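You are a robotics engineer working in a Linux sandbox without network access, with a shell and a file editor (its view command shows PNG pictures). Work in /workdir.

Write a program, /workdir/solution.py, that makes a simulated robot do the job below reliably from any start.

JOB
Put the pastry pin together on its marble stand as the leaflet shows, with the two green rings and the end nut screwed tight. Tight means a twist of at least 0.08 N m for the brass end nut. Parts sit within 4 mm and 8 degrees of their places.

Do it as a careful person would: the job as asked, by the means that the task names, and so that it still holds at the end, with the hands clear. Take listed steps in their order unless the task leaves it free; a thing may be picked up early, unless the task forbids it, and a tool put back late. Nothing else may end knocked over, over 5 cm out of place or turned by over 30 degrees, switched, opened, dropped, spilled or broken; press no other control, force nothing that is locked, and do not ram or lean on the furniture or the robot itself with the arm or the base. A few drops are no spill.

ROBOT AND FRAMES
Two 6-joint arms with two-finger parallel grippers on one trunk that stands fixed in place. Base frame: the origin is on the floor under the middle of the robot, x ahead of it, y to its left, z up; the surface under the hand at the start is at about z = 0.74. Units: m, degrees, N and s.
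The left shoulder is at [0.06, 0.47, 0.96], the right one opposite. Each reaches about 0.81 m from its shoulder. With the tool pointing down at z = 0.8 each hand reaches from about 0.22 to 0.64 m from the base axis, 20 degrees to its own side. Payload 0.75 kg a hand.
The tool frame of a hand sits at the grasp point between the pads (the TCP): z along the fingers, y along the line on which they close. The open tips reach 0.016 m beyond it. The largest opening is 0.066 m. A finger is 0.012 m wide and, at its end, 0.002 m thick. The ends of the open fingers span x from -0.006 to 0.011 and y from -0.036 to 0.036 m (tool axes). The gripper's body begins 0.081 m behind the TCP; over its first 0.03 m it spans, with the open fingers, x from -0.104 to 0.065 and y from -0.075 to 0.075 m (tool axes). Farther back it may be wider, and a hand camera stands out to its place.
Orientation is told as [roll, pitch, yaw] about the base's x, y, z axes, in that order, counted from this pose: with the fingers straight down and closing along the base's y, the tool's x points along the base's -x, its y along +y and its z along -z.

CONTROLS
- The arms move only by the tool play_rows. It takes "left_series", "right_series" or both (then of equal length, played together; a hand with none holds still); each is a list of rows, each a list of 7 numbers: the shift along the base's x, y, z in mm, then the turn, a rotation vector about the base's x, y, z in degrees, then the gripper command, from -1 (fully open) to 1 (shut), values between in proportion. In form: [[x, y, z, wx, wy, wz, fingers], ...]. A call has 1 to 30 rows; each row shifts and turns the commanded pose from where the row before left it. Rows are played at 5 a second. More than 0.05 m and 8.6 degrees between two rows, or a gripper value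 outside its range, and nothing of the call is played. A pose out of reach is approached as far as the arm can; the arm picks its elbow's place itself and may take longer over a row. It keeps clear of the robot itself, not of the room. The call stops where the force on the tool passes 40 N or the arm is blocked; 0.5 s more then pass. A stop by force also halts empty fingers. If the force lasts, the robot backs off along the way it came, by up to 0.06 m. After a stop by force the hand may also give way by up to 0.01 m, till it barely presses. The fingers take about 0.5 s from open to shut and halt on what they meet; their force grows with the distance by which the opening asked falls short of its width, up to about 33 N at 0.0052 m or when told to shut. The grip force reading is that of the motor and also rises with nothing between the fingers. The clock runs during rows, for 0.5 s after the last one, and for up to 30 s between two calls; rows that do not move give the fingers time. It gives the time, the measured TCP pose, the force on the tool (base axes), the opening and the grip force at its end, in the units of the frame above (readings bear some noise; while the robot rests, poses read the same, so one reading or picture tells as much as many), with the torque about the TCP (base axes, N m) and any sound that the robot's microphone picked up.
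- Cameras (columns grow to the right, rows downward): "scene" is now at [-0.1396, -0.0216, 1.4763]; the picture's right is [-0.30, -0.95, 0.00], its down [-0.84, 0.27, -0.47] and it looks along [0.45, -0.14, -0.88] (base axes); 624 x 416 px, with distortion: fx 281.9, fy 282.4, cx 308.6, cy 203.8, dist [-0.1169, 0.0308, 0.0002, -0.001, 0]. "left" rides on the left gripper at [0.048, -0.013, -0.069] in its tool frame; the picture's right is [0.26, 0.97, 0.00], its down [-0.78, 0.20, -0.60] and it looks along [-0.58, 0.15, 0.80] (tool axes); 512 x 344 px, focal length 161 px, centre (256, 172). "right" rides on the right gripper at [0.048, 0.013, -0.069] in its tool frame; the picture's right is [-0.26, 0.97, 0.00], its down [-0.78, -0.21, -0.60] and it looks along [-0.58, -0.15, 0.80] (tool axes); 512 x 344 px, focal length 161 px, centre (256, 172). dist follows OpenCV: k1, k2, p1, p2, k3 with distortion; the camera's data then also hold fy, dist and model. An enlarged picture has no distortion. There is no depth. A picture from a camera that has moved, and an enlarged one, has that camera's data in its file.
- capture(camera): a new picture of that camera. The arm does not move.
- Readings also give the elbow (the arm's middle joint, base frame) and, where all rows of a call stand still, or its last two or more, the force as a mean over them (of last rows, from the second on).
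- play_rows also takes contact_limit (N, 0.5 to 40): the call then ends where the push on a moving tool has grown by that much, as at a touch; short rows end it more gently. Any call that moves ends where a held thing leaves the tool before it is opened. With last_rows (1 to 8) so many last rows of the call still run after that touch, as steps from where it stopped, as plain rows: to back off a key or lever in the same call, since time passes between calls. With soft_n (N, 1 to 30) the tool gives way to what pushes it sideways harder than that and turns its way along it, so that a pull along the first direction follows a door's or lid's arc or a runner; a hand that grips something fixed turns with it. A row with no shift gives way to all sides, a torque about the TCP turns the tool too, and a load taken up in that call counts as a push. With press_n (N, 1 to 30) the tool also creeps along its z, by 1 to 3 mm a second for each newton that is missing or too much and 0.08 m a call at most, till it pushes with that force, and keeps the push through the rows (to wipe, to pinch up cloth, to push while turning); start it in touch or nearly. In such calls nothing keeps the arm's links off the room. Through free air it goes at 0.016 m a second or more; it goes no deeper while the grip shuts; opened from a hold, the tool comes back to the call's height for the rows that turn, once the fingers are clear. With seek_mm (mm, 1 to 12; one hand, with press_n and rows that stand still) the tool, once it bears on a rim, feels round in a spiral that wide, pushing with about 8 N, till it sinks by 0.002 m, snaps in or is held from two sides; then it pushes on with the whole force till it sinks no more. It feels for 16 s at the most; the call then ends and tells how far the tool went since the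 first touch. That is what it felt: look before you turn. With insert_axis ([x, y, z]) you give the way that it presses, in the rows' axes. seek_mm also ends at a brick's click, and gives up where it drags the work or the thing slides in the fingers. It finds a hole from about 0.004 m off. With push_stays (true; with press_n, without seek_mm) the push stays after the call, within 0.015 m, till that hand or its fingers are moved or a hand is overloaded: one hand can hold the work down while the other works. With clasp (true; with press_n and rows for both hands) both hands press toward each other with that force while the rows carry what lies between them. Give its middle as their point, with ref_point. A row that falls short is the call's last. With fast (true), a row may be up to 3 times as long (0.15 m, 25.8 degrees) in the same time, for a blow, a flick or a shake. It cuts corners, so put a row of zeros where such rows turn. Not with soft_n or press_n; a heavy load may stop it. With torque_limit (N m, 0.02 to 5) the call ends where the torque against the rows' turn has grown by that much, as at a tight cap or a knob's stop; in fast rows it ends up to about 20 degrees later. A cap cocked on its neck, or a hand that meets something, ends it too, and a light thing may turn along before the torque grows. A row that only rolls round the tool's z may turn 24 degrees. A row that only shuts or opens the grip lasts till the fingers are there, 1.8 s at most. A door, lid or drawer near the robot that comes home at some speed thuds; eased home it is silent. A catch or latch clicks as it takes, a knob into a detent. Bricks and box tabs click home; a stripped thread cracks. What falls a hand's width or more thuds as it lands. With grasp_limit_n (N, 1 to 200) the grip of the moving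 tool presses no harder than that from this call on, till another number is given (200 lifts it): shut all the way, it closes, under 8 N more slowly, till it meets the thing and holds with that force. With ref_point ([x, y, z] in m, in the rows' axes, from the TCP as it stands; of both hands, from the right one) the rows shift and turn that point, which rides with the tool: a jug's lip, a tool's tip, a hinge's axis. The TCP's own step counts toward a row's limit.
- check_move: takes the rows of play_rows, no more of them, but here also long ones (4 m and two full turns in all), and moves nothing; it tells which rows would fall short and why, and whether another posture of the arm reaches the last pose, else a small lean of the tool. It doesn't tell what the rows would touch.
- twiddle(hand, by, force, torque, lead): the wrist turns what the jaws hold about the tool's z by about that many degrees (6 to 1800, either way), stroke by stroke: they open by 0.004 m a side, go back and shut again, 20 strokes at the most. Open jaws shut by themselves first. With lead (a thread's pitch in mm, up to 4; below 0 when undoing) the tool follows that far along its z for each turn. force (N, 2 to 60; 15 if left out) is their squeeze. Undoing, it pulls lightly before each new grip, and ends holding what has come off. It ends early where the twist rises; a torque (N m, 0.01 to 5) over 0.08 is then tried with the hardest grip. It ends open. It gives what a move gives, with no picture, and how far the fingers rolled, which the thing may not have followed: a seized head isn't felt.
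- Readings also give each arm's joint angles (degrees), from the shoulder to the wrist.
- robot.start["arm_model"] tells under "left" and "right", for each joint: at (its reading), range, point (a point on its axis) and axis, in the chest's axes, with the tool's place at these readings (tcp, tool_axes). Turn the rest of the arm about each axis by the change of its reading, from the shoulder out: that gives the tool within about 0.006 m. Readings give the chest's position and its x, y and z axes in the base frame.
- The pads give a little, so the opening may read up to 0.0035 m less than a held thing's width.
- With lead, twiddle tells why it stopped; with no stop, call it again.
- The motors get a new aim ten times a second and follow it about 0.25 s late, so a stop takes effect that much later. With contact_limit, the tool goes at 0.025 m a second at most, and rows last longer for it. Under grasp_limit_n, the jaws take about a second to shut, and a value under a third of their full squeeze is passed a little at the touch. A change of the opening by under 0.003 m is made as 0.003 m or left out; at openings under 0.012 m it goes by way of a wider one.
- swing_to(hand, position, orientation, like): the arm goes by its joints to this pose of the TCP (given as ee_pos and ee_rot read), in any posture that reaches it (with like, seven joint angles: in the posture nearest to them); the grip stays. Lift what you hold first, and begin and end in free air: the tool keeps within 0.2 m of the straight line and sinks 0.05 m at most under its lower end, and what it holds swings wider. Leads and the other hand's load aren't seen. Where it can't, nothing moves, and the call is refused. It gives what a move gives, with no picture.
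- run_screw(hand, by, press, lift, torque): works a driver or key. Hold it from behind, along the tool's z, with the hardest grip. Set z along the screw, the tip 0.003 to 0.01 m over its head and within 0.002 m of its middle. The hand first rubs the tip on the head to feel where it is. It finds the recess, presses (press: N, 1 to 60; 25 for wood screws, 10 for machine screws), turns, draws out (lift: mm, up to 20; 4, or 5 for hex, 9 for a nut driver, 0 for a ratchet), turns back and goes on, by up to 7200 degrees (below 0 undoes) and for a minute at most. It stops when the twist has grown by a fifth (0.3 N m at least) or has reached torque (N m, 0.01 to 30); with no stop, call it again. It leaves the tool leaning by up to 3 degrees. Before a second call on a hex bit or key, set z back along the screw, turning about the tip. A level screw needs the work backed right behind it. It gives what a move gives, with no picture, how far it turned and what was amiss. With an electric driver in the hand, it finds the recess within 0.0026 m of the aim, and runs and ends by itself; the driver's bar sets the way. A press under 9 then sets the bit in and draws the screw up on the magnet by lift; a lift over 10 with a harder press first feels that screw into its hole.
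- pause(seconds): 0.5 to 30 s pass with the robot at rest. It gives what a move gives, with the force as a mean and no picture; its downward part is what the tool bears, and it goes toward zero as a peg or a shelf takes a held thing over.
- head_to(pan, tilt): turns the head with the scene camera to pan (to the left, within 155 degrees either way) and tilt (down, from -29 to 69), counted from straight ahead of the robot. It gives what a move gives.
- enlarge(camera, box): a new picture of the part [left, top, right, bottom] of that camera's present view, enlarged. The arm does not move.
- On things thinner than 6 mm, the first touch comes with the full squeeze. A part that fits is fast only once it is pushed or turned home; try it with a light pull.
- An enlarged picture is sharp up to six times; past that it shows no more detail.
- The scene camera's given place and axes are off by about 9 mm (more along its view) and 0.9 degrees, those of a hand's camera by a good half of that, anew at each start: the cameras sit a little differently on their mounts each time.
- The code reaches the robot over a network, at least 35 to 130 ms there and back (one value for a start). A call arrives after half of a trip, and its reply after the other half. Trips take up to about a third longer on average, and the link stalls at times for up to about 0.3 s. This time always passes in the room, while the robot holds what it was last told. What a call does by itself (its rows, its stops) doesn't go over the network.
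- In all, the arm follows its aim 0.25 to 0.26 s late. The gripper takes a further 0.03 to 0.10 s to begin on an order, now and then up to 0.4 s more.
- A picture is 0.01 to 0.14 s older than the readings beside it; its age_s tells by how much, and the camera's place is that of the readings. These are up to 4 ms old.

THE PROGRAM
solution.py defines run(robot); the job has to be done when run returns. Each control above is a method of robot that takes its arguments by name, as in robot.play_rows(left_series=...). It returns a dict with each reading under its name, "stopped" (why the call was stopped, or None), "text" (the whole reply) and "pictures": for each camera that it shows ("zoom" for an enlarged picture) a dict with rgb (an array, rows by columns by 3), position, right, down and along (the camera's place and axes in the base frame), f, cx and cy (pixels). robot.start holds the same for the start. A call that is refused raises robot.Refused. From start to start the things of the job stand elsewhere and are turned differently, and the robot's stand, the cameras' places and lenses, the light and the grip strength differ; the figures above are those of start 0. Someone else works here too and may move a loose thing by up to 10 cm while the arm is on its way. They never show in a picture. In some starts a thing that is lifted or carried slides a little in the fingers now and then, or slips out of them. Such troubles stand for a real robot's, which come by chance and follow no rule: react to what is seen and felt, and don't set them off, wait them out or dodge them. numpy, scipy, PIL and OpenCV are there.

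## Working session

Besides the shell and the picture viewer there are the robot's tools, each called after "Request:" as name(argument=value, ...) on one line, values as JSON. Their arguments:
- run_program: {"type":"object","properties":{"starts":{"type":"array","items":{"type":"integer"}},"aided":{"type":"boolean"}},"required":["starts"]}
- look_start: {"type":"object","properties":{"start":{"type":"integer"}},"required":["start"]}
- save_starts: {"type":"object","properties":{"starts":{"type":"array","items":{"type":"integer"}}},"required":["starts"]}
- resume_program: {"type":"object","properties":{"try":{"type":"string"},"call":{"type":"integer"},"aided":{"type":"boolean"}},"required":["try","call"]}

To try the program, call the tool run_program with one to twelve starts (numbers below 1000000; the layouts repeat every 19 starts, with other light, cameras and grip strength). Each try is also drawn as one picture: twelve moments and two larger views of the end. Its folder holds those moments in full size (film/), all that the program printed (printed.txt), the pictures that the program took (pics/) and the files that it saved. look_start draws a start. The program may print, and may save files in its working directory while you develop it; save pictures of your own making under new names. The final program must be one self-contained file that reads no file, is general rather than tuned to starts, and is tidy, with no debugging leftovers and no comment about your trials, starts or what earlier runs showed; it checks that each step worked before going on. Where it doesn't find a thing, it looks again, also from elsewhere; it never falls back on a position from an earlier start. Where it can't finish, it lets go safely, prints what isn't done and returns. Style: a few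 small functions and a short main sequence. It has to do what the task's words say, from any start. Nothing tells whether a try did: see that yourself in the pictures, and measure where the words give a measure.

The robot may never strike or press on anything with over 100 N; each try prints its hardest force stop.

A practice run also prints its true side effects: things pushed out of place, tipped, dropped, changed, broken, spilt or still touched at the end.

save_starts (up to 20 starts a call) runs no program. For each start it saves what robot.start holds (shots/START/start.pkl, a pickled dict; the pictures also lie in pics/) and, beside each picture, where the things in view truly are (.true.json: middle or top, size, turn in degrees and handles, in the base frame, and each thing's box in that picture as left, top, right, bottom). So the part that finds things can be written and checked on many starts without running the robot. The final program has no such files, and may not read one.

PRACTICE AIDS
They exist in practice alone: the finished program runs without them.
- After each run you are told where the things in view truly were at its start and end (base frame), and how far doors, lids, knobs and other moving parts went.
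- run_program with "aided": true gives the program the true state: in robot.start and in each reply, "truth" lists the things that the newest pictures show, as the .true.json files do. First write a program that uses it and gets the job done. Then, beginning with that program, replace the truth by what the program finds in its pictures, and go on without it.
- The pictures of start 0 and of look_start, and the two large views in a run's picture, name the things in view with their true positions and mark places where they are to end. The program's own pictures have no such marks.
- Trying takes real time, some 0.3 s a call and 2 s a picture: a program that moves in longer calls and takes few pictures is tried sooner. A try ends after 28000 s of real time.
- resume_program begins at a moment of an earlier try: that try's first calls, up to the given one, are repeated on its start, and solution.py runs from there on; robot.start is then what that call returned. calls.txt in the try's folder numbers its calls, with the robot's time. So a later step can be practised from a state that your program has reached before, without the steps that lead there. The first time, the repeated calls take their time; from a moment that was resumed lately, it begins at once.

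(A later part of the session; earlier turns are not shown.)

```bash
cd /workdir && cat src/b_arm.py src/c_vis.py
```

```text
# ---------------------------------------------------------------- the arms

UPPER_ARM, FOREARM, HAND = np.array([59.55, 0, 300]), 300, 199.7
LOWEST = np.array([-170, -99, 16, -170, 8, -170])
HIGHEST = np.array([170, 66, 173, 170, 121, 170])
SAG, FRICTION = np.array([[0, -1.0, -0.47, 0, -0.08, 0], [0.27, 0.66, 0.44, 0.1, 0.1, 0.18]])
AIM_NOISE = np.array([0.12, 0.12, 0.17, 0.25, 0.16, 0.28])
LOCAL_ERROR = (0.7, 0.7, 0.7, 0.2, 0.2, 0.2)
CAMERA_MOUNT = {'right': [47.8, 12.65, -69.7, -25.67, -33.38, 100.8],
                'left': [47.8, -12.65, -69.7, -31.14, -23.99, 72.44]}


class Arm:
    """An arm that makes up for the errors of its readings and for the friction in its joints.

    `error` holds what the pictures tell about the readings: six joint offsets, a shift of
    the shoulder, and a small twist of the tool that is good near the last picture only.
    `lead` holds, for each joint, how far its aim must lie ahead: for sag and for friction.
    """

    def __init__(self, robot, name, pair):
        self.robot, self.name, self.pair, self.side = robot, name, pair, 1 if name == 'left' else -1
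        pair.append(self)
        chest = pose(np.array(robot.start['chest position']) * 1000, np.array(robot.start['chest axes']).T)
        self.shoulder = chest @ pose(np.array(robot.start['arm_model'][name]['point'][1]) * 1000)
        self.signs = np.array([-self.side, 1, 1, -self.side, 1, -self.side])
        self.home = np.array([0, -20, 118, 0, 80, 0.0])
        self.error, self.doubt = np.zeros(15), spread(*[2] * 6, 15, 15, 8, *LOCAL_ERROR)
        self.lead = np.c_[SAG, FRICTION]
        self.lead_doubt = np.array([np.diag([0.25, w / 5]) ** 2 for w in FRICTION])
        self.command, self.load, self.grip = -1, None, None
        self.read(robot.start)
        self.sent, self.seen_from = self.forward(self.joints), self.joints
        self.camera = Thing(name, place=twist(CAMERA_MOUNT[name]), on=self)

    def forward(self, q):
        upper = turn(z=q[0]) @ turn(y=q[1])
        wrist = upper @ pose(UPPER_ARM) @ turn(y=q[2]) @ shift(z=FOREARM)
        return self.shoulder @ wrist @ turn(z=q[3]) @ turn(y=q[4]) @ turn(z=q[5]) @ shift(z=HAND)

    def tool_at(self, q):
        return pose(self.error[6:9]) @ self.forward(q + self.error[:6]) @ twist(self.error[9:])

    @property
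    def pose(self):
        return self.tool_at(self.joints)

    def solve(self, target):
        """The joint readings at which the tool truly has this pose; None if out of reach."""
        wrist = inv(self.shoulder) @ pose(-self.error[6:9]) @ target @ inv(twist(self.error[9:])) @ shift(z=-HAND)
        (x, y, z), upper = wrist[:3, 3], norm(UPPER_ARM)
        cosine = (x * x + y * y + z * z - upper ** 2 - FOREARM ** 2) / (2 * upper * FOREARM)
        if abs(cosine) >= 1:
            return None
        bend, kink = np.arccos(cosine), np.arctan2(UPPER_ARM[0], UPPER_ARM[2])
        lean = np.arctan2(np.hypot(x, y), z) - np.arctan2(FOREARM * np.sin(bend), upper + FOREARM * cosine)
        q = np.degrees([np.arctan2(y, x), lean - kink, bend + kink])
        m = turn(y=-q[1] - q[2]) @ turn(z=-q[0]) @ wrist
        rest = np.arctan2([m[1, 2], np.hypot(m[0, 2], m[1, 2]), m[2, 1]], [m[0, 2], m[2, 2], -m[2, 0]])
        q = np.r_[q, np.degrees(rest)] - self.error[:6]
        return q if (q > LOWEST).all() and (q < HIGHEST).all() else None

    def read(self, reply):
        """Take in a reply; the tool's position is read more finely than the joints and refines them."""
        q = np.delete(reply[self.name + '_joint angles'], 2) * self.signs
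        tool = self.forward(q)
        slope = np.array([self.forward(q + d)[:3, 3] - tool[:3, 3] for d in np.eye(6) * 0.01]).T * 100
        miss = np.array(reply[self.name + '_ee_pos']) * 1000 - tool[:3, 3]
        self.joints = q + slope.T @ np.linalg.solve(slope @ slope.T + np.eye(3), miss)
        self.opening = reply[self.name + '_gripper_width'] * 1000
        self.reply = reply

    def order(self, control, **arguments):
        """Work one of the robot's controls; its reply tells about both arms."""
        reply = getattr(self.robot, control)(**arguments)
        for arm in self.pair:
            arm.read(reply)
        return reply

    def play(self, aims, **options):
        """Send the joints through these aims."""
        for first in range(0, len(aims), 30):
            rows, sent = [], self.sent
            for aim in aims[first:first + 30]:
                step = gap(sent, self.forward(aim))
                step = np.r_[step[:3].round(1), step[3:].round(2)]
                sent = nudged(sent, step)
                rows.append([*map(float, step), self.command])
            reply = self.order('play_rows', **{self.name + '_series': rows}, **options)
            self.sent = sent
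            if reply['stopped'] or 'out of reach' in reply['text']:
                self.sent = self.forward(self.joints + self.lead[:, 0])
                raise Trouble(f'the {self.name} arm was stopped: {reply["stopped"] or "out of reach"}')

    def follow(self, path, learn=True):
        """Move along a path of joint readings, each joint's aim leading it by its friction."""
        sag, friction = self.lead.T
        ways, way = [], np.zeros(6)
        for step in np.diff([self.joints, *path], axis=0):
            way = np.where(abs(step) > 0.02, np.sign(step), way)
            ways.append(way)
        aims = [q + sag + friction * w for q, w in zip([self.joints, *path], [ways[0], *ways])]
        moved = norm(path[-1] - self.joints)
        self.play([*aims[len(path) == 1:], aims[-1], aims[-1]])
        if learn:
            self.learn_lead(aims[-1] - self.joints, way, moved)

    def learn_lead(self, needed, way, moved):
        for j, doubt in enumerate(self.lead_doubt):
            doubt += np.diag([min(0.02 + 0.006 * moved, 0.3), min(0.005 + 0.001 * moved, 0.03)]) ** 2
            if way[j]:
                row = np.array([1, way[j]])
                gain = doubt @ row / (row @ doubt @ row + AIM_NOISE[j] ** 2)
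                self.lead[j] += gain * (needed[j] - row @ self.lead[j])
                doubt -= np.outer(gain, row @ doubt)
        self.lead[:, 1] = self.lead[:, 1].clip(0.3 * FRICTION, 2.5 * FRICTION)

    def relax(self):
        """Aim at the middle of the joints' friction, so that the arm does not creep while it waits."""
        self.play([self.joints + self.lead[:, 0]])

    def line(self, target, stride=10, learn=True):
        """Move the tool straight to the target, about stride mm in a row."""
        start = self.pose
        whole = gap(start, target)
        count = max(1, int(norm(whole[:3]) / stride), int(norm(whole[3:]) / 3))
        path = [self.solve(nudged(start, whole * (k + 1) / count)) for k in range(count)]
        if any(q is None for q in path) or abs(np.diff([self.joints, *path], axis=0)).max() > 45:
            raise Trouble(f'the {self.name} arm cannot reach along its way')
        self.follow(path, learn)

    def settle(self, target, within=1.0, stride=10, learn=True):
        """Go to the target and correct until the tool is there."""
        for _ in range(8):
            self.line(target, stride, learn)
            miss = gap(self.pose, target)
            if norm(miss[:3]) < within and norm(miss[3:]) < within * 0.6:
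                break
        return norm(miss[:3])

    def sweep(self, stops):
        """The path that leads joint by joint through these postures."""
        path = [self.joints]
        for stop in stops:
            way = stop - path[-1]
            pace = max(norm(gap(self.forward(q), self.forward(q + way / 20)) / ([28] * 3 + [6] * 3))
                       for q in np.linspace(path[-1], stop, 8))
            path += list(np.linspace(path[-1], stop, int(pace * 20) + 2)[1:])
        return path[1:]

    def go_home(self):
        """Swing to the home posture; this also tells the program where the robot's aim lies."""
        tool = self.forward(self.home)
        angles = Rotation.from_matrix((tool @ turn(y=180))[:3, :3]).as_euler('xyz', degrees=True)
        self.order('swing_to', hand=self.name, position=(tool[:3, 3] / 1000).tolist(), orientation=angles.tolist(),
                   like=np.insert(self.home * self.signs, 2, 0).tolist())
        self.sent = tool

    def set_fingers(self, opening, **options):
        self.command = float(np.clip(1 - opening / 33, -1, 1))
        self.order('play_rows', **{self.name + '_series': [[0] * 6 + [self.command]] * 3}, **options)

    def fingers(self):
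        return Thing('fingers', finger_shape(self.opening), on=self)

    def view(self, points, screens=()):
        """A picture of these points from the hand's camera."""
        kept = np.exp(-norm(self.joints - self.seen_from) / 60)
        fade = np.r_[np.ones(9), np.full(6, kept)]
        self.error, self.seen_from = self.error * fade, self.joints
        self.doubt = self.doubt * np.outer(fade, fade) + (1.02 - kept ** 2) * spread(*[0] * 9, *LOCAL_ERROR)
        lens = self.robot.start['pictures'][self.name]
        picture = enlarged(self.robot, self.name, lens, carry(inv(self.camera.pose), points), 2.2)
        return View(self.camera, picture, [self.fingers(), *screens])


# ---------------------------------------------------------------- seeing

class Thing:
    """A shape that stands in the room or rides on another thing or on an arm."""

    def __init__(self, name, shape=None, place=np.eye(4), on=None):
        self.name, self.shape, self.local, self.on, self.error = name, shape, place, on, np.zeros(6)

    @property
    def pose(self):
        return (self.on.pose @ self.local if self.on else self.local) @ twist(self.error)

    def put(self, place, on=None):
        self.local, self.on, self.error = inv(on.pose) @ place if on else place, on, np.zeros(6)


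class View:
    """A picture without distortion, and the camera that took it."""

    def __init__(self, camera, picture, screens=()):
        self.camera, self.screens, self.rgb, self.focal = camera, list(screens), picture['rgb'], picture['f']
        self.centre = np.array([picture['cx'], picture['cy']]) - 0.5
        self.size = np.array(self.rgb.shape[1::-1])
        self.image = cv2.GaussianBlur(np.sqrt(self.rgb.astype(np.float32) + 4) * 16, (0, 0), 0.8)
        self.maps = None

    def pixels(self, points):
        return points[..., :2] / np.maximum(points[..., 2:], 1) * self.focal + self.centre

    def project(self, points):
        return self.pixels(carry(inv(self.camera.pose), points))

    def sample(self, image, points):
        column, row = (self.project(points) + 0.5).astype(int).clip(0, self.size - 1).T
        return image[row, column]

    def outline(self, thing, others, border=-4):
        """The thing's edge points that nothing hides, in its own frame, and their normals in the picture."""
        eye, place = self.camera.pose[:3, 3], thing.pose
        points, directions = thing.shape.edges(carry(inv(place), eye))
        world = carry(place, points)
        pixels = self.project(world)
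        along = unit(self.project(carry(place, points + directions * 0.1)) - pixels)
        seen = (pixels > -border).all(1) & (pixels < self.size + border).all(1)
        for other in {thing, *others, *self.screens}:
            back = inv(other.pose)
            seen[seen] = ~other.shape.hides(carry(back, eye), carry(back, world[seen]))
        return points[seen], along[seen, ::-1] * [-1, 1]

    def match(self, pixels, normals, span):
        """How far along each normal the nearest clear edge lies, and how clear it is."""
        steps = np.arange(-span - 1, span + 1.5, 0.5)
        colours = 0
        for aside in (-1.5, 0, 1.5):
            spots = (pixels + aside * normals[:, ::-1] * [1, -1])[:, None] + steps[:, None] * normals[:, None]
            colours += cv2.remap(self.image, np.float32(spots), None, cv2.INTER_LINEAR, None, cv2.BORDER_REPLICATE)
        slope = norm(colours[:, 4:] - colours[:, :-4], axis=2) / 6
        before, here, after, steps = slope[:, :-2], slope[:, 1:-1], slope[:, 2:], steps[3:-3]
        merit = (here >= after) * (here > before) * np.sqrt(here) * np.exp(-2 * (steps / span) ** 2)
        best = np.arange(len(pixels)), merit.argmax(1)
        a, b, c = before[best], here[best], after[best]
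        return steps[best[1]] + 0.25 * ((a - c) / (a - 2 * b + c - 1e-6)).clip(-1, 1), (merit[best] > 0) * b * b / (b * b + 9)

    def scores(self, things, shifts):
        """How well the picture's edges suit the things at each of many shifts."""
        if self.maps is None:
            across, down = [cv2.Sobel(self.image, cv2.CV_32F, *d, scale=1 / 8) for d in ((1, 0), (0, 1))]
            self.maps = []
            for c, s in np.float32([(np.cos(a), np.sin(a)) for a in np.arange(12) * np.pi / 12]):
                edge = (norm(across * c + down * s, axis=2) - 1.5 * norm(down * c - across * s, axis=2)).clip(0)
                edge = cv2.GaussianBlur(cv2.dilate(edge / (edge + 4), np.ones((5, 5))), (0, 0), 1.7)
                self.maps.append(np.pad(edge, 1, constant_values=0.2))
        back = inv(self.camera.pose)
        shifts = np.float32(shifts @ back[:3, :3].T).T
        marks = []
        for thing in things:
            points, normals = self.outline(thing, things, border=200)
            marks += zip(carry(back @ thing.pose, points), np.arctan2(normals[:, 1], normals[:, 0]))
        marks, total = marks[::len(marks) // 130 + 1], np.zeros(shifts.shape[1])
        for point, angle in marks:
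            moved = shifts + np.float32(point)[:, None]
            spots = moved[:2] * (self.focal / moved[2].clip(1)) + np.float32(self.centre[:, None] + 1.5)
            column, row = spots.astype(int).clip(0, self.size[:, None] + 1)
            total += self.maps[round(angle * 12 / np.pi) % 12][row, column]
        return total / max(len(marks), 1)


def spread(*sigmas):
    return np.diag(np.array(sigmas, float) ** 2)


def fit(view, things, free, guess=None, spans=(9, 6, 4, 2.5, 2)):
    """Adjust the errors of `free` ({owner: covariance}) until the things' edges lie on the picture's.

    `guess` moves all the things roughly to where they are seen. Returns the share of their
    edges that is found in the picture, and the covariance that is left.
    """
    start = np.concatenate([owner.error for owner in free])
    values, vectors = np.linalg.eigh(block_diag(*free.values()))
    basis = vectors[:, values > 1e-9] * np.sqrt(values[values > 1e-9])
    ends = np.cumsum([len(owner.error) for owner in free])

    def pixels(x, outlines, move=np.eye(4)):
        for owner, error in zip(free, np.split(start + basis @ x, ends)):
            owner.error = error
        return view.project(np.vstack([carry(move @ t.pose, o[0]) for t, o in zip(things, outlines)]))

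    x = np.zeros(basis.shape[1])
    for k, span in enumerate(spans if guess is None else (50, *spans)):
        outlines = [view.outline(thing, things) for thing in things]
        now, normals = pixels(x, outlines), np.vstack([o[1] for o in outlines])
        if len(now) < 15:
            return 0, None
        if k == 0 and guess is not None:
            miss, weight = ((pixels(x, outlines, guess) - now) * normals).sum(1), np.ones(len(now))
        else:
            miss, weight = view.match(now, normals, span)
        slope = np.array([((pixels(x + d, outlines) - now) * normals).sum(1) for d in np.eye(len(x)) * 1e-3]).T * 1e3
        step = 0 * x
        for softness in (2, 4, 4, 4):
            weighted = slope.T * weight / (1 + ((miss - slope @ step) * softness / span) ** 2) / 4
            information = weighted @ slope + np.eye(len(x))
            step = np.linalg.solve(information, weighted @ miss - x)
        x = x + step
        pixels(x, outlines)
    return (weight * (abs(miss) < 1.1)).sum() / max(len(miss), 30), basis @ inv(information) @ basis.T


def enlarged(robot, name, lens, points, most):
    """An enlarged picture of the points (given in the camera's frame); lens is a plain picture."""
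    size = np.array(lens['rgb'].shape[1::-1])
    flat = points[:, :2] / points[:, 2:].clip(10)
    flat = flat * (1 + lens.get('dist', [0])[0] * (flat ** 2).sum(1, keepdims=True).clip(0, 1))
    spots = (flat * lens['f'] + [lens['cx'], lens['cy']]).clip(0, size)
    half = size / 2 * np.clip(max(np.ptp(spots, axis=0) / size), 1 / most, 1)
    middle = ((spots.max(0) + spots.min(0)) / 2).clip(half, size - half)
    box = [int(edge) for edge in np.r_[middle - half, middle + half]]
    return robot.enlarge(camera=name, box=box)['pictures']['zoom']


def joined(pictures):
    """One wide picture out of several enlarged ones of the same view."""
    focal = pictures[0]['f']
    corners = np.vstack([(np.array([(0, 0), p['rgb'].shape[1::-1]]) - [p['cx'], p['cy']]) * focal / p['f'] for p in pictures])
    centre, size = -corners.min(0), np.ptp(corners, axis=0).astype(int)
    rgb = np.zeros((size[1], size[0], 3), np.uint8)
    for border in (cv2.BORDER_REPLICATE, cv2.BORDER_TRANSPARENT):
        for p in pictures:
            scale = focal / p['f']
            warp = np.c_[np.eye(2) * scale, centre - 0.5 - scale * (np.array([p['cx'], p['cy']]) - 0.5)]
            cv2.warpAffine(p['rgb'], warp, tuple(size.tolist()), rgb, borderMode=border)
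    return {'rgb': rgb, 'f': focal, 'cx': centre[0], 'cy': centre[1]}
```

```bash
cd /workdir && cat src/d_bench.py
```

```text
# ---------------------------------------------------------------- what stands where

AXIS_HEIGHT = 49.9
SURVEYED = grid(np.arange(-190, 191, 3), np.arange(-420, 421, 3), [0])
LEVEL = spread(9, 0.5, 9, 0.3, 3, 0)
UPRIGHT = spread(9, 9, 0.3, 0.3, 0.3, 0)
TINTS = {'green ring': lambda green, blue, light: (green > 0.45) & (blue < 0.42),
         'loose handle': lambda green, blue, light: (light < -0.3) & (green < 0.1),
         'end nut': lambda green, blue, light: (blue < -0.3) & (green > -0.2)}


class Bench:
    """The arms and all that is known about the table."""

    def __init__(self, robot):
        self.robot, self.arms = robot, []
        self.left, self.right = Arm(robot, 'left', self.arms), Arm(robot, 'right', self.arms)
        self.head, self.lens = Thing('scene'), None
        self.stand, self.leaflet = Thing('stand', STAND), Thing('leaflet', LEAFLET)
        self.barrel, self.axle = Thing('barrel', BARREL), Thing('axle', AXLE)
        self.handle, self.nut = Thing('loose handle', HANDLE), Thing('end nut', NUT)
        self.rings = [Thing('green ring', RING), Thing('green ring', RING)]
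        self.things, self.clutter = [], np.zeros((0, 3))

    def scene_view(self, *regions):
        """A picture from the head that takes in all these sets of points."""
        back = inv(self.head.pose)
        return View(self.head, joined([enlarged(self.robot, 'scene', self.lens, carry(back, points), 6) for points in regions]))

    def table_view(self):
        return self.scene_view(*[grid([260, 640], span, [TABLE, TABLE + 60]) for span in ([-440, 20], [-20, 440])])

    def survey(self, tilt):
        """Find everything from the head; the large things also set the camera's pose right."""
        self.robot.head_to(pan=0, tilt=tilt)
        self.lens = picture = self.robot.capture(camera='scene')['pictures']['scene']
        axes = Rotation.from_matrix(np.c_[picture['right'], picture['down'], picture['along']])
        self.head.put(pose(np.array(picture['position']) * 1000, axes.as_matrix()))
        view, self.things = self.table_view(), []
        if not self.search(view, self.stand, spread(9, 14, 9, 0, 3, 0)):
            return False
        level = shift(z=TABLE - self.stand.pose[2, 3])
        for thing in (self.stand, self.head):
            thing.put(level @ thing.pose)
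        if not all(self.search(view, thing) for thing in (self.barrel, self.axle)):
            return False
        fit(view, self.things, {self.head: spread(9, 9, 9, 0.9, 0.9, 0.9), self.stand: spread(9, 0, 9, 0, 3, 0),
                                self.barrel: LEVEL, self.axle: LEVEL})
        if not all(self.search(view, thing) for thing in [self.handle, self.nut] + self.rings):
            return False
        self.search(view, self.leaflet)
        self.map_clutter(view)
        return True

    def resting_poses(self, thing):
        """The ways in which the thing may rest, the usual ones first, with how they may vary."""
        across, around = range(63, 118, 3), range(0, 360, 6)
        if thing is self.stand:
            return [([lying(450, 0, 0, h) for h in across], LEVEL)]
        if thing is self.leaflet:
            return [([lying(*self.stand.pose[:2, 3] + [110, 0], 0, h) for h in across], LEVEL)]
        if thing is self.barrel:
            return [([lying(450, 0, 41, h) for h in across], LEVEL)]
        if thing is self.axle:
            return [([lying(450, 0, 26, h - 180) @ shift(z=95) for h in across], LEVEL)]
        return [([shift(450, 0, TABLE - thing.shape.outer[0, 0])], UPRIGHT)]

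    def search(self, view, thing, doubt=None):
        """Look for the thing all over the table."""
        others = [other for other in self.things if other not in (thing, self.leaflet)]
        tinted = self.tinted(view, thing)
        nearby = cv2.blur(tinted, (25, 25)).clip(0, 0.35)
        region = SURVEYED / 2.8 if thing is self.leaflet else SURVEYED
        for places, usual in self.resting_poses(thing):
            scores, tried, view.screens = [], [], []
            for place in places:
                thing.put(place)
                spots = carry(place, thing.shape.corners.mean(0)) + region
                scores.append(view.scores([thing], region) * view.sample(nearby, spots))
            scores, view.screens = np.array(scores), others
            for _ in range(6):
                k, spot = np.unravel_index(scores.argmax(), scores.shape)
                scores[:, norm(region - region[spot], axis=1) < 15] = 0
                thing.put(pose(region[spot]) @ places[k])
                if all(norm(thing.pose[:3, 3] - other.pose[:3, 3]) > 15 for other in others):
                    quality = fit(view, [thing], {thing: usual if doubt is None else doubt})[0]
                    tried.append((quality * min(1, tinted[silhouette(view, thing) > 0].mean() / 0.45), thing.pose))
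            merit, place = max(tried, key=lambda entry: entry[0], default=(0, None))
            if merit > 0.45:
                thing.put(place)
                self.things += [thing] * (thing not in self.things)
                return True
        return False

    @staticmethod
    def tinted(view, thing):
        """Which pixels have the thing's colour, judged against the table's."""
        if thing.name not in TINTS:
            return np.ones(view.rgb.shape[:2], np.float32)
        red, green, blue = np.log(cv2.GaussianBlur(view.rgb, (0, 0), 1) + 6.0).transpose(2, 0, 1)
        table = SURVEYED[::50] * 0.7 + [470, 40, TABLE]
        return np.float32(TINTS[thing.name](*[c - np.median(view.sample(c, table)) for c in (green - red, blue - green, green)]))

    def map_clutter(self, view):
        """Take every sharp edge that no known thing explains for something low that stands there."""
        slope = norm(np.dstack([cv2.Sobel(view.image, cv2.CV_32F, *d, scale=1 / 8) for d in ((1, 0), (0, 1))]), axis=2)
        for thing in self.things:
            slope[cv2.dilate(silhouette(view, thing), np.ones((11, 11))) > 0] = 0
        spots = grid(np.arange(240, 660, 7), np.arange(-480, 481, 7), [TABLE])
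        spots = spots[view.sample(cv2.dilate(slope, np.ones((7, 7))), spots) > 9]
        self.clutter = np.vstack([spots + [0, 0, height] for height in (12, 29)])

    def obstacles(self, *but):
        """Points on the known things, and on the clutter."""
        return np.vstack([carry(t.pose, t.shape.cloud) for t in self.things if t not in but]), self.clutter

    def look(self, arm, things, free, reach=5, focus=None, turns=(0,)):
        """Measure things with the hand's camera; this corrects both their poses and the arm's."""
        if focus is None:
            focus = np.vstack([carry(thing.pose, thing.shape.corners) for thing in things])
        view = arm.view((focus[:, None] + grid(*[[-reach - 8, reach + 8]] * 2, [0])).reshape(-1, 3), self.things)
        if arm.load and not self.measure(view, [arm.load], {arm.load: arm.grip.slack}, grid(*[np.arange(-4, 5)] * 3)):
            raise Trouble(f'the {arm.load.name} is not seen in the hand')
        steps = np.arange(-reach, reach + 0.1, 1 + reach / 40)
        shifts = grid(steps, steps, np.linspace(-1, 1, 5) * min(reach, 5 + reach / 5))
        return not things or self.measure(view, things, {arm: arm.doubt, **free}, shifts, turns)

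    @staticmethod
    def measure(view, things, free, shifts, turns=(0,), least=0.45):
        """Search the shifts and turns, fit from the best, and keep the result if it is good."""
        before = {owner: owner.error for owner in free}
        centre, eye, found = pose(things[0].pose[:3, 3]), view.camera, []
        for angle in turns:
            spin = centre @ turn(z=angle) @ inv(centre)
            view.camera = Thing('trial', place=inv(spin) @ eye.pose)
            scores = view.scores(things, shifts @ spin[:3, :3])
            found.append((scores.max(), pose(shifts[scores.argmax()]) @ spin))
        view.camera = eye
        quality, doubt = fit(view, things, free, max(found, key=lambda entry: entry[0])[1])
        for owner in free:
            if quality < least:
                owner.error = before[owner]
            elif isinstance(owner, Arm):
                owner.doubt = doubt[:15, :15]
            else:
                owner.put(owner.pose, owner.on)
        return quality >= least


def heading_of(thing):
    return np.degrees(np.arctan2(thing.pose[1, 2], thing.pose[0, 2]))


def silhouette(view, thing):
    mask = np.zeros(view.rgb.shape[:2], np.uint8)
    corners = view.project(carry(thing.pose, thing.shape.corners)).astype(np.int32)
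    return cv2.fillConvexPoly(mask, cv2.convexHull(corners), 1)


# ---------------------------------------------------------------- planning

ROOM = np.array([8, 8, 20, 20, 20, 20])


def hold(station, tilt, pinch=(2, 0, 12)):
    """A part's pose in the tool that pinches its axis at `station`, leaning from it by `tilt`."""
    return pose(pinch) @ turn(x=180) @ turn(y=tilt) @ shift(z=-station)


def clearance(tool, points, *solids):
    """The room round each piece of the solids, which are given in the tool's frame."""
    near = carry(inv(tool), points[norm(points - tool[:3, 3], axis=1) < 270])
    return np.concatenate([solid.distances(near) for solid in solids])


def heights(tool, solid):
    """How high each piece of the solid is above the table or the robot's own deck."""
    pieces = [carry(tool, piece).T for piece in solid.pieces]
    return np.array([(z - np.where(x < DECK_FRONT, DECK_TOP, TABLE)).min() for x, _, z in pieces])


def cost(arm, tool, fingers, obstacles):
    """How cramped and how strained the arm is with its tool at this pose."""
    q = arm.solve(tool)
    if q is None or heights(tool, BULK).min() < 8:
        return np.inf
    known, clutter = [clearance(tool, points, fingers, BULK) for points in obstacles]
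    known[2:] = np.minimum(known[2:], heights(tool, BULK))
    crowding = [((ROOM - room).clip(0) ** 2).sum() / 10 + 30 * (room < 1).sum() for room in (known, clutter)]
    strain = np.array([45 - q[2], 25 - q[4], abs(q[3]) - 140, abs(q[5]) - 145]).clip(0)
    return crowding[0] + crowding[1] / 4 + (strain ** 2).sum() / 25 + norm(q - arm.home) / 100


def best_spin(arm, places, held, obstacles, opening=66, step=10):
    """The cheapest turn about the part's axis for taking it through the places, and its cost."""
    fingers, costs = finger_shape(opening), []
    for spin in range(0, 360, step):
        tools = [place @ turn(z=spin) @ inv(held) for place in places]
        reached = all(arm.solve(tool) is not None and arm.solve(lifted(tool, 50)) is not None for tool in tools)
        costs.append((max(cost(arm, tool, fingers, obstacles) for tool in tools) if reached else np.inf, spin))
    return min(costs)


def lifted(tool, rise):
    """The tool's pose moved upward, square to the line on which the fingers close."""
    return pose(unit([0, 0, 1] - tool[2, 1] * tool[:3, 1]) * rise) @ tool


def travel(bench, arm, target):
    """Swing the arm to the target on the lowest way that keeps clear of things."""
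    goal, points = arm.solve(target), np.vstack(bench.obstacles(arm.load))
    if goal is None:
        raise Trouble(f'the {arm.name} arm cannot reach its goal')
    solids = [finger_shape(arm.opening), BULK]
    if arm.load:
        solids.append(Solid([carry(inv(arm.pose) @ arm.load.pose, arm.load.shape.corners)]))

    def room(q):
        tool = arm.tool_at(q)
        return min(clearance(tool, points, *solids).min(), *[heights(tool, solid).min() for solid in solids])

    def raised(tool, rise):
        inward = unit((arm.shoulder[:3, 3] - tool[:3, 3]) * [1, 1, 0])
        return arm.solve(pose(inward * rise / 3 + [0, 0, rise]) @ tool)

    enough, ways = min(30, room(arm.joints) - 3, room(goal) - 3), []
    for rises in sorted(grid(*[[0, 40, 90, 160]] * 2), key=sum):
        stops = [raised(tool, rise) for tool, rise in zip((arm.pose, target), rises) if rise]
        if all(stop is not None for stop in stops):
            path = arm.sweep(stops + [goal])
            ways.append((min(map(room, path)), path))
            if ways[-1][0] >= enough:
                break
    arm.follow(max(ways, key=lambda way: way[0])[1])


def go_home(bench, arm):
    travel(bench, arm, arm.tool_at(arm.home))
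    arm.relax()


# ---------------------------------------------------------------- calibration

def calibrate_camera(arm):
    """Find how the hand's camera sits on its mount from where it sees the fingers."""
    for opening in (66, 40, 55):
        arm.set_fingers(opening)
        view = View(arm.camera, arm.robot.capture(camera=arm.name)['pictures'][arm.name])
        free = {arm.camera: spread(5, 5, 5, 0.5, 0.5, 0.5)}
        if Bench.measure(view, [arm.fingers()], free, grid(*[np.arange(-16, 17, 1.6)] * 3), least=0.65):
            return
    raise Trouble(f'the {arm.name} camera does not show the fingers')


def calibrate_joints(bench, arm):
    """Look at the stand from postures that differ as much as they can."""
    centre = shift(*bench.stand.pose[:2, 3], TABLE + 25)
    obstacles, fingers = bench.obstacles(), finger_shape(66)
    tools = [centre @ turn(z=spin) @ inv(hold(0, tilt, (10, 0, 115))) for tilt in (-45, -25, 20, 35) for spin in range(0, 360, 15)]
    tools = [tool for tool in tools if cost(arm, tool, fingers, obstacles) < 12 and clearance(tool, np.vstack(obstacles), fingers, BULK).min() > 38]
    visited, seen = [arm.home], 0
    while seen < 4:
        tools = [tool for tool in tools if arm.solve(tool) is not None]
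        if not tools or len(visited) > 9:
            raise Trouble(f'the {arm.name} hand cannot see the stand')
        apart = [min(norm((arm.solve(tool) - q) * [3, 2, 2, 1, 1, 0.7]) for q in visited) for tool in tools]
        travel(bench, arm, tools.pop(np.argmax(apart) if seen else np.argmin(apart)))
        visited.append(arm.joints)
        reach, turns = (28, (-3, 0, 3)) if seen else (50, (-7, -3.5, 0, 3.5, 7))
        seen += bench.look(arm, [bench.stand, bench.barrel], {bench.barrel: spread(1.5, 1.5, 1.5, 0.3, 0.5, 0)}, reach, turns=turns)
    go_home(bench, arm)
```

```bash
cd /workdir && cat src/e_task.py src/dbg.py src/x_a.py
```

```text
# ---------------------------------------------------------------- handling

class Grip:
    """A way to hold a part that is `width` wide at `station`."""

    def __init__(self, station, tilt, depth, width, opening, force=200):
        self.pose, self.width, self.opening, self.force = hold(station, tilt, (3, 0, depth)), width, opening, force
        lever = np.eye(6)
        lever[0, 4], lever[1, 3] = np.radians([-station, station])
        self.slack = lever @ spread(2, 0.6, 2, 0.5, 3, 0) @ lever.T


RING_GRIP = Grip(1.6, 30, 12, 56, 66)
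HANDLE_GRIP = Grip(56, 50, 8, 25, 50)
NUT_GRIP = Grip(6.3, 35, 12, 26, 48)
ROD_GRIP = Grip(-28, 90, 5, 8, 34)
BARREL_GRIPS = [Grip(0, tilt, 5, 48, 66) for tilt in (72, 90, 108, -72, -90, -108)]
BACKSTOP = Grip(0, 50, 15.5, 0, 40)
RESTING = spread(5, 0.5, 1, 0.3, 2, 0)
SLIDING = spread(0.4, 0.4, 2, 0.25, 0.25, 0)
NUDGED = spread(1, 0, 1, 0, 0.5, 0)


class Course:
    """The tool's poses that keep a grip lined up with a thing while its measured pose changes."""

    def __init__(self, bench, arm, goal, grip, outs=(0,), but=()):
        self.arm, self.goal, self.grip = arm, goal, grip
        places = [goal.pose @ shift(z=out) for out in outs]
        self.cost, self.spin = best_spin(arm, places, grip.pose, bench.obstacles(arm.load, goal, *but), grip.opening)

    def at(self, out=0, rise=0):
        if self.cost == np.inf:
            raise Trouble(f'the {self.arm.name} hand cannot reach the {self.goal.name}')
        held = inv(self.arm.pose) @ self.arm.load.pose if self.arm.load else self.grip.pose
        return lifted(self.goal.pose @ shift(z=out) @ turn(z=self.spin) @ inv(held), rise)


def reach_for(bench, course, see):
    """Bring the open fingers round a thing from above, looking at it on the way."""
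    arm = course.arm
    arm.set_fingers(course.grip.opening)
    travel(bench, arm, course.at(rise=50))
    see(20)
    arm.settle(course.at(rise=22), within=3)
    see(5)
    arm.settle(course.at(), within=1.3, stride=6)


def shut(arm, grip, name):
    arm.set_fingers(0, grasp_limit_n=grip.force)
    if not -5 < arm.opening - grip.width < 2.5:
        raise Trouble(f'the {arm.name} hand has not got the {name}')


def load(arm, thing, grip):
    thing.put(arm.pose @ grip.pose, arm)
    arm.load, arm.grip = thing, grip


def release(arm, on=None):
    arm.relax()
    arm.load.put(arm.load.pose, on)
    arm.load = None
    arm.set_fingers(arm.grip.opening)


def pick(bench, course):
    """Take a thing from where it rests."""
    arm, thing = course.arm, course.goal

    def see(reach):
        if not bench.look(arm, [thing], {thing: UPRIGHT if thing.pose[2, 2] > 0.7 else RESTING}, reach):
            raise Trouble(f'the {thing.name} is not where it was')

    reach_for(bench, course, see)
    shut(arm, course.grip, thing.name)
    load(arm, thing, course.grip)
    arm.line(pose([0, 0, 40]) @ arm.pose, stride=8)


def see_pin(bench, arm, reach, focus=None):
    """Measure the stand and all that lies on it."""
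    parts = [thing for thing in bench.things if thing.on in (bench.stand, bench.barrel)]
    free = {bench.stand: NUDGED, **{part: SLIDING for part in parts}}
    if not bench.look(arm, [bench.stand, *parts], free, reach, focus):
        raise Trouble(f'the {arm.name} hand does not see the stand')


def inspect(bench):
    """Measure from the head how far each part lies along the pin; returns the parts that are seen."""
    parts = [thing for thing in bench.things if thing.on in (bench.stand, bench.barrel)]
    loads = [arm for arm in bench.arms if arm.load]
    view = bench.scene_view(np.vstack([carry(t.pose, t.shape.corners * 1.1) for t in [bench.stand, *parts] + [arm.load for arm in loads]]))
    view.screens = bench.things + [Thing('hand', shape, on=arm) for arm in bench.arms for shape in (BULK, finger_shape(arm.opening))]
    steps = np.arange(-12, 12.1, 0.75)
    if not bench.measure(view, [bench.stand], {bench.stand: NUDGED * 9}, grid(steps, steps, [0])):
        raise Trouble('the head does not see the stand')
    along = steps[:, None] * bench.stand.pose[:3, 2]
    seen = [part for part in parts if bench.measure(view, [part], {part: SLIDING * 4}, along)]
    around = grid([0], steps[::2], steps)
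    return seen + [arm.load for arm in loads if bench.measure(view, [arm.load], {arm.load: arm.grip.slack}, around)]


def offset(thing, seat):
    """The thing's place as seen from its seat."""
    return carry(inv(seat.pose), thing.pose[:3, 3])


def seat_on(bench, side, distance):
    """A place on the barrel's axis, with its z pointing outward on that side."""
    return Thing('seat', place=turn(y=90 - 90 * side) @ shift(z=distance), on=bench.barrel)


def line_up(bench, course, out, rises, see=None, within=1.0):
    """Bring the held part in line with its seat, `out` mm short of it, looking from each height on the way."""
    arm, focus = course.arm, carry(course.goal.pose, grid([-35, 35], [-35, 35], [out - 30, out]))
    travel(bench, arm, course.at(out + 8, rises[0]))
    for reach, rise in zip((10, 4, 4), [*rises[1:], 0]):
        see() if see else see_pin(bench, arm, reach, focus)
        arm.settle(course.at(out + rise / 4, rise), 3 if rise else within, stride=8)


def back_off(bench, arm, out=0):
    """Draw the hand away from the pin, first along it and then upward."""
    if out:
        arm.line(pose(bench.barrel.pose[:3, 2] * arm.side * out) @ arm.pose, stride=6)
    arm.line(lifted(arm.pose, 55))


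# ---------------------------------------------------------------- the steps

def lay_barrel(bench):
    barrel, seat = bench.barrel, Thing('seat', place=shift(y=AXIS_HEIGHT), on=bench.stand)
    ways = [[Course(bench, arm, goal, grip, but=[barrel]) for goal in (barrel, seat)] for arm in bench.arms for grip in BARREL_GRIPS]
    fetch, course = min(ways, key=lambda way: way[0].cost + way[1].cost)
    arm = course.arm
    pick(bench, fetch)
    travel(bench, arm, course.at(rise=45))
    for rise, reach in ((12, 12), (3, 4)):
        see_pin(bench, arm, reach)
        arm.settle(course.at(rise=rise), within=1.3, stride=6)
    arm.line(course.at(rise=-1), learn=False)
    release(arm, bench.stand)
    barrel.put(seat.pose, bench.stand)
    arm.line(lifted(arm.pose, 60))
    see_pin(bench, arm, 5)
    if norm(offset(barrel, seat)) > 6:
        raise Trouble('the barrel does not lie in the middle of the stand')
    go_home(bench, arm)


def mount_ring(bench, arm):
    ring, seat = arm.load, seat_on(bench, arm.side, 84.5)
    course = Course(bench, arm, seat, RING_GRIP, (0, 20), but=[bench.barrel])
    line_up(bench, course, 14, (45, 0))
    arm.line(course.at(-1), stride=3, learn=False)
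    see_pin(bench, arm, 4)
    log('ring offset', offset(ring, seat))
    release(arm, bench.barrel)
    back_off(bench, arm, 15)
    see_pin(bench, arm, 4)
    log('ring offset', offset(ring, seat))


def hand_over(bench, giver, taker):
    """Pass the ring from one hand to the other, whose fingers take it crosswise from behind."""
    ring, fingers, obstacles, ways = giver.load, finger_shape(66), bench.obstacles(giver.load), []
    for x, y, spin, quarter in grid([330, 380, 430], [-60, 0, 60], np.arange(0, 360, 15), [-90, 90]):
        place = lying(x, y, 140, 90 * giver.side) @ turn(z=spin)
        tools = [place @ inv(RING_GRIP.pose), place @ turn(z=quarter) @ turn(y=180) @ inv(RING_GRIP.pose)]
        ways.append((sum(cost(arm, tool, fingers, obstacles) for arm, tool in zip((giver, taker), tools)), tools[0], quarter))
    _, tool, quarter = min(ways, key=lambda way: way[0])
    travel(bench, giver, tool)
    giver.relax()
    taker.set_fingers(66)

    def grasp(out):
        return ring.pose @ turn(z=quarter) @ turn(y=180) @ shift(z=out) @ inv(RING_GRIP.pose)

    travel(bench, taker, grasp(60))
    for out, reach in ((18, 14), (0, 4)):
        if not bench.look(taker, [ring], {ring: spread(3, 3, 3, 1, 2, 0)}, reach):
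            raise Trouble('the ring is not seen in the other hand')
        taker.settle(grasp(out), within=1.3 + out / 10, stride=6)
    shut(taker, RING_GRIP, ring.name)
    release(giver)
    load(taker, ring, RING_GRIP)
    giver.line(pose([0, 45 * giver.side, 0]) @ giver.pose)
    go_home(bench, giver)


def back_up_barrel(bench):
    """Set the left fingertips against the left ring, so that the barrel cannot give way."""
    arm = bench.left
    course = Course(bench, arm, seat_on(bench, 1, 93), BACKSTOP, (0, 20), but=[bench.barrel, *bench.rings])
    arm.set_fingers(BACKSTOP.opening)
    line_up(bench, course, 12, (45,), within=2)
    arm.settle(course.at(), within=1.3, stride=4)
    arm.relax()


def insert_axle(bench):
    arm, axle, seat = bench.right, bench.axle, seat_on(bench, -1, 90)
    pick(bench, Course(bench, arm, axle, ROD_GRIP))
    course = Course(bench, arm, seat, ROD_GRIP, (265, 46), but=[bench.barrel, *bench.rings])

    def see():
        if axle not in inspect(bench):
            raise Trouble('the axle is not seen in the hand')

    line_up(bench, course, 268, (45, 0, 0), see, 1.5)
    arm.line(course.at(240), stride=3, learn=False)
    see()
    log('axle offset', offset(axle, seat))
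    arm.line(course.at(46), stride=6, learn=False)
    see()
    log('axle offset', offset(axle, seat))
    out = offset(axle, seat)[2]
    release(arm)
    axle.put(seat.pose @ shift(z=out), bench.barrel)
    arm.line(lifted(arm.pose, 60))


def push_axle_home(bench):
    arm, axle, seat = bench.right, bench.axle, seat_on(bench, -1, 90)
    course = Course(bench, arm, seat, HANDLE_GRIP, (0, 46), but=[bench.barrel, axle, *bench.rings])
    course.goal = axle
    reach_for(bench, course, lambda reach: see_pin(bench, arm, reach / 2))
    shut(arm, HANDLE_GRIP, axle.name)
    load(arm, axle, HANDLE_GRIP)
    course.goal = seat
    arm.line(course.at(10), stride=6, learn=False)
    see_pin(bench, arm, 4)
    log('axle offset', offset(axle, seat))
    arm.line(course.at(-3), stride=3, learn=False)
    see_pin(bench, arm, 4)
    log('axle offset', offset(axle, seat))
    arm.relax()
    axle.put(axle.pose, bench.barrel)
    arm.load = None


def slide_handle_on(bench):
    arm, handle, seat = bench.left, bench.handle, seat_on(bench, 1, 90)
    course = Course(bench, arm, seat, HANDLE_GRIP, (0, 88), but=[bench.barrel, bench.axle, *bench.rings])
    line_up(bench, course, 85, (115, 80), within=1.3)
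    arm.line(course.at(68), stride=2, learn=False)
    report(bench)
    arm.line(course.at(-2), stride=6, learn=False)
    report(bench)
    release(arm, bench.barrel)
    back_off(bench, arm)

import pickle,time as _time,traceback,sys,io
_fit=fit; _n=[0]; QUIET=[False]; LOG=open('log.txt','w'); CALLS=[0]; RAW=open('raw.txt','w')
def log(*a): print(f'[{CALLS[0]}]',*a,file=LOG,flush=True)
def fit(view,things,free,guess=None,**k):
    before={o:o.pose for o in free}; on={o:o.on.pose for o in free if getattr(o,'on',None)}
    q,c=_fit(view,things,free,guess,**k)
    if not QUIET[0]:
        if getattr(view,'number',None) is None: _n[0]+=1; view.number=_n[0]; view.drawn=[]
        view.drawn+=things
        cv2.imwrite(f'f{view.number:03d}.jpg',draw(view,view.drawn)[...,::-1])
        log(f'f{view.number:03d}',view.camera.name,round(float(q),2),*[f'{o.name[-6:]}{np.round(gap(inv(on[o])@before[o],inv(o.on.pose)@o.pose) if o in on else gap(before[o],o.pose),1)}' for o in free])
    return q,c
_search=Bench.search
def search(self,view,thing,*a,**k):
    QUIET[0]=True; r=_search(self,view,thing,*a,**k); QUIET[0]=False; log('search',thing.name,r,thing.pose[:3,3],thing.pose[:3,2]); return r
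Bench.search=search
_settle=Arm.settle
def settle(self,*a,**k):
    MISS.clear(); r=_settle(self,*a,**k); log('settle',self.name,*MISS); return r
MISS=[]; _line=Arm.line
def line(self,target,*a,**k):
    _line(self,target,*a,**k); g=gap(self.pose,target); MISS.append(f'{g[:3].round(1)}{norm(g[3:]):.1f}')
Arm.line=line
Arm.settle=settle
_setf=Arm.set_fingers
def set_fingers(self,o,**k):
    _setf(self,o,**k); log('fingers',self.name,o,'->',round(self.opening,1),self.reply[self.name+'_grasp_force'])
Arm.set_fingers=set_fingers
class Proxy:
    def __init__(s,r): s._r=r; s.start=r.start; s.Refused=r.Refused
    def __getattr__(s,n):
        def f(**k):
            r=getattr(s._r,n)(**k); CALLS[0]+=1
            print(CALLS[0],n,str({a:(len(b),b[:2]) if 'series' in a else b for a,b in k.items()}),'\n   ',r['text'].replace('\n',' | '),file=RAW,flush=True)
            if r.get('stopped'): log('STOPPED',r['stopped'])
            if 'heard' in r['text'] or 'sound' in r['text']: log('SOUND',[l for l in r['text'].split('\n') if 'heard' in l or 'sound' in l])
            return r
        return f
def truth(bench,*names):
    r=bench.robot.capture(camera='scene')
    if 'truth' in r:
        st=[t for t in r['truth'] if 'stand' in t['name']]
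        if not st: return log('TRUE no stand')
        y=st[0]['yaw']%180; S=lying(*np.array(st[0]['centre'][:2])*1000,AXIS_HEIGHT,y)
        log('TRUE',st[0]['centre'],y,*[f"| {t['name']} {np.round(carry(inv(S),np.array(t['centre'])*1000),1)} y{t['yaw']} t{t['tilt']}" for t in r['truth'] if any(n in t['name'] for n in names) and abs(t['centre'][2]-0.79)<0.012 and t['tilt']>45])
class _P(pickle.Pickler):
    def persistent_id(s,o):
        if isinstance(o,Proxy): return 'robot'
        if isinstance(o,type) and o.__name__ in('Bench','Arm','Thing','Lathe','Solid','Grip','Course'): return 'c'+o.__name__
        for k in('STAND','LEAFLET','BARREL','RING','HANDLE','AXLE','NUT'):
            if o is globals()[k]: return 'c'+k
def checkpoint(bench,name):
    with open(name+'.pkl','wb') as f:
        pickle.dump((CALLS[0],bench.robot.start),f); _P(f).dump(bench)
    log('CHECKPOINT',name,CALLS[0])
def restore(robot,path):
    robot=Proxy(robot)
    class U(pickle.Unpickler):
        def persistent_load(s,p): return robot if p=='robot' else globals()[p[1:]]
    with open('/workdir/runs/'+path+'.pkl','rb') as f:
        CALLS[0],robot.start=pickle.load(f); b=U(f).load()
    for a in b.arms: a.pair=b.arms
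    b.left.order('pause',seconds=0.5)
    return b
def report(bench):
    seen=inspect(bench); S=bench.stand.pose@shift(y=AXIS_HEIGHT)
    log('HEAD',*[f"| {t.name} {np.round(carry(inv(S),t.pose[:3,3]),1)}" for t in seen]); truth(bench,'barrel','green','axle','handle','nut')
def watch(bench,*names):
    _play=Arm.play
    def play(self,*a,**k):
        _play(self,*a,**k)
        r=bench.robot.capture(camera='scene')
        log('W',self.name,self.pose[:3,3].round(0),*[f"{t['name'][-6:]}{[round(c*1000) for c in t['centre']]}{t['yaw']}" for t in r['truth'] if any(n in t['name'] for n in names)])
    Arm.play=play

def show(bench,arm):
    z=unit(np.array([350,250,980.])-bench.head.pose[:3,3]); z=unit(z*[1,1,0.3]); x=unit(np.cross([0,0,1],z))
    P=pose([380,200,930],np.c_[x,np.cross(z,x),z]); c=Course(bench,arm,Thing('g',place=P),arm.grip); log('show',c.cost)
    travel(bench,arm,c.at()); v=bench.scene_view(carry(P,grid(*[[-20,20]]*3))); p=v.project(P[:3,3]).astype(int)
    cv2.imwrite(f'under_{arm.load.name[-3:]}.png',cv2.resize(v.rgb[max(p[1]-80,0):p[1]+80,p[0]-80:p[0]+80,::-1],None,fx=4,fy=4,interpolation=cv2.INTER_CUBIC))
def run(robot):
    bench=restore(robot,'024_start0/c6'); arm=bench.left
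    back_off(bench,arm,12)
    pick(bench,Course(bench,arm,bench.handle,HANDLE_GRIP))
    slide_handle_on(bench); report(bench); checkpoint(bench,'c7')
    pick(bench,Course(bench,arm,bench.nut,NUT_GRIP)); show(bench,arm)
    course=Course(bench,arm,seat_on(bench,1,160),NUT_GRIP,(0,15),but=[bench.barrel,bench.axle,bench.handle,*bench.rings])
    line_up(bench,course,14,(50,25,0),within=0.8); arm.relax(); report(bench); checkpoint(bench,'c8')
```

```bash
cd /workdir && ls runs | tail -5; ls runs/027_start0 runs/027_start0/pics; cat src/dbg_draw.py; cat runs/027_start0/log.txt | cut -c1-220; ls v; cat shots/0/pics/000_scene.true.json | head -c 2500
```

```text
023_start0
024_start0
025_start0
026_start0
027_start0
runs/027_start0:
calls.txt
f001.jpg
f002.jpg
f003.jpg
f004.jpg
film
film.png
log.txt
pics
printed.txt
raw.txt
solution.py

runs/027_start0/pics:
246_scene.json
246_scene.png
252_zoom.json
252_zoom.png
254_zoom.json
254_zoom.png
262_zoom.json
262_zoom.png
264_zoom.json
264_zoom.png

np.set_printoptions(precision=2,suppress=True,linewidth=220)
def draw(view,things,k=1):
    im=cv2.resize(view.rgb,None,fx=k,fy=k,interpolation=cv2.INTER_CUBIC)
    for t in things:
        for p in view.project(carry(t.pose,view.outline(t,things)[0])):
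            cv2.circle(im,tuple(int(a) for a in ((p+.5)*k-.5)*16),int(10),(255,0,255),-1,cv2.LINE_AA,4)
    return im
def sheet(name,ims,cols=2):
    h=max(i.shape[0] for i in ims); w=max(i.shape[1] for i in ims); rows=-(-len(ims)//cols)
    W=np.zeros((h*rows,w*cols,3),np.uint8)
    for k,i in enumerate(ims): W[h*(k//cols):,w*(k%cols):][:i.shape[0],:i.shape[1]]=i
    cv2.imwrite(name,W[...,::-1])
[211] fingers left 50 -> 50.0 0.0
[213] f001 left 0.84 left[ 0.6  0.4 -0.1  0.3 -0.2 -0.1] handle[-1.8 -1.4 -0.  -0.3  0.2  0. ]
[214] settle left [ 1.  -1.3  1.6]0.3
[215] f002 left 0.82 left[ 0.1  0.1  0.   0.1 -0.  -0. ] handle[ 0.4  0.3 -0.  -0.1  0.1  0. ]
[218] settle left [-1.2  0.6 -0.4]0.2 [-1.6  0.2 -1.3]0.3 [-0.1  0.2 -0.6]0.1
[219] fingers left 0 -> 23.3 33.6
[222] f003 left 0.82 handle[-0.1 -0.  -0.1 -0.  -0.  -0. ]
[222] f003 left 0.53 left[ 0.7 -0.1  0.5 -0.1  0.   0.1] stand[-0.7  0.1  0.  -0.  -0.   0.1] barrel[ 0.2 -0.1 -0.5  0.   0.1 -0. ] axle[ 0.1  0.1 -2.7 -0.2  0.1 -0. ] n ring[ 0. -0.  0.  0.  0.  0.] n ring[ 0.3 -0.1  0.
[223] settle left [-0.4 -0.2  1.2]0.5
[224] f004 left 0.89 handle[-0.   0.4  0.4 -0.2  0.1 -0.2]
[224] f004 left 0.43 left[-0.1  0.1 -0.  -0.  -0.   0. ] stand[ 0.  -0.1  0.  -0.   0.  -0.1] barrel[-0.   0.  -0.5 -0.  -0.   0. ] axle[-0.   0.  -0.7 -0.1 -0.   0. ] n ring[ 0. -0.  0.  0. -0. -0.] n ring[ 0.  -0.   0.
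a.png
b.png
sc0.png
sc1.png
sc2.png
sc3.png
{"time_s": 0.0, "things": [{"name": "marble pin stand", "centre": [0.475, -0.059, 0.762], "size": [0.13, 0.072, 0.043], "yaw": -92.0, "tilt": 0, "foot_top_z": [0.74, 0.783], "box": [243, 135, 286, 162]}, {"name": "pin barrel", "centre": [0.396, 0.02, 0.781], "size": [0.048, 0.048, 0.18], "yaw": 179.0, "tilt": 90, "foot_top_z": [0.757, 0.805], "box": [214, 158, 273, 186]}, {"name": "green gauge ring", "centre": [0.412, -0.172, 0.744], "size": [0.056, 0.056, 0.009], "yaw": -97.0, "tilt": 0, "foot_top_z": [0.74, 0.749], "box": [293, 151, 310, 167]}, {"name": "green gauge ring", "centre": [0.318, -0.255, 0.744], "size": [0.056, 0.056, 0.009], "yaw": 119.0, "tilt": 0, "foot_top_z": [0.74, 0.749], "box": [326, 167, 344, 183]}, {"name": "handled axle", "centre": [0.327, -0.029, 0.766], "size": [0.038, 0.038, 0.33], "yaw": 85.0, "tilt": 90, "foot_top_z": [0.747, 0.785], "box": [211, 170, 318, 203]}, {"name": "loose pin handle", "centre": [0.383, 0.217, 0.775], "size": [0.038, 0.038, 0.07], "yaw": -93.0, "tilt": 0, "foot_top_z": [0.74, 0.81], "box": [173, 183, 192, 204]}, {"name": "brass end nut", "centre": [0.322, 0.279, 0.749], "size": [0.027, 0.026, 0.018], "yaw": 49.0, "tilt": 0, "foot_top_z": [0.74, 0.758], "box": [162, 216, 172, 225]}, {"name": "notched rest", "centre": [0.365, -0.03, 0.754], "size": [0.3, 0.108, 0.028], "yaw": -91.0, "tilt": 0, "foot_top_z": [0.74, 0.768], "box": [214, 164, 313, 208]}, {"name": "orange gauge ring", "centre": [0.475, 0.215, 0.744], "size": [0.052, 0.052, 0.009], "yaw": -90.0, "tilt": 0, "foot_top_z": [0.74, 0.749], "box": [175, 168, 192, 182]}, {"name": "tamarind ball", "centre": [0.39, 0.317, 0.755], "size": [0.04, 0.039, 0.03], "yaw": -97.0, "tilt": 0, "foot_top_z": [0.74, 0.77], "box": [146, 198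, 160, 210]}, {"name": "orange gauge ring", "centre": [0.475, -0.245, 0.744], "size": [0.052, 0.052, 0.009], "yaw": -90.0, "tilt": 0, "foot_top_z": [0.74, 0.749], "box": [309, 134, 323, 147]}, {"name": "coconut tart", "centre": [0.475, 0.317, 0.751], "size": [0.044, 0.044, 0.022], "yaw": -90.0, "tilt": 0, "foot_top_z": [0.74, 0.762], "box": [144, 175, 160, 189]}, {"name": "pastry pin leaflet", "centre": [0.654, 0.035, 0.873], "size": [0.42, 0.193, 0.265], "yaw": -97.0, "tilt": 0, "foot_top_z": [0.74, 1.005], "box": [134, 40, 289, 153]}, {"name": "coconut tart", "centre": [0.39, 0.393, 0.751], "size": [0.044, 0.044, 0.022], "yaw": -97.0, "tilt": 0, "foot_top_z": [0.74, 0.762], "box": [121, 203, 137, 218]}, {"name": "pink coconut squa
```

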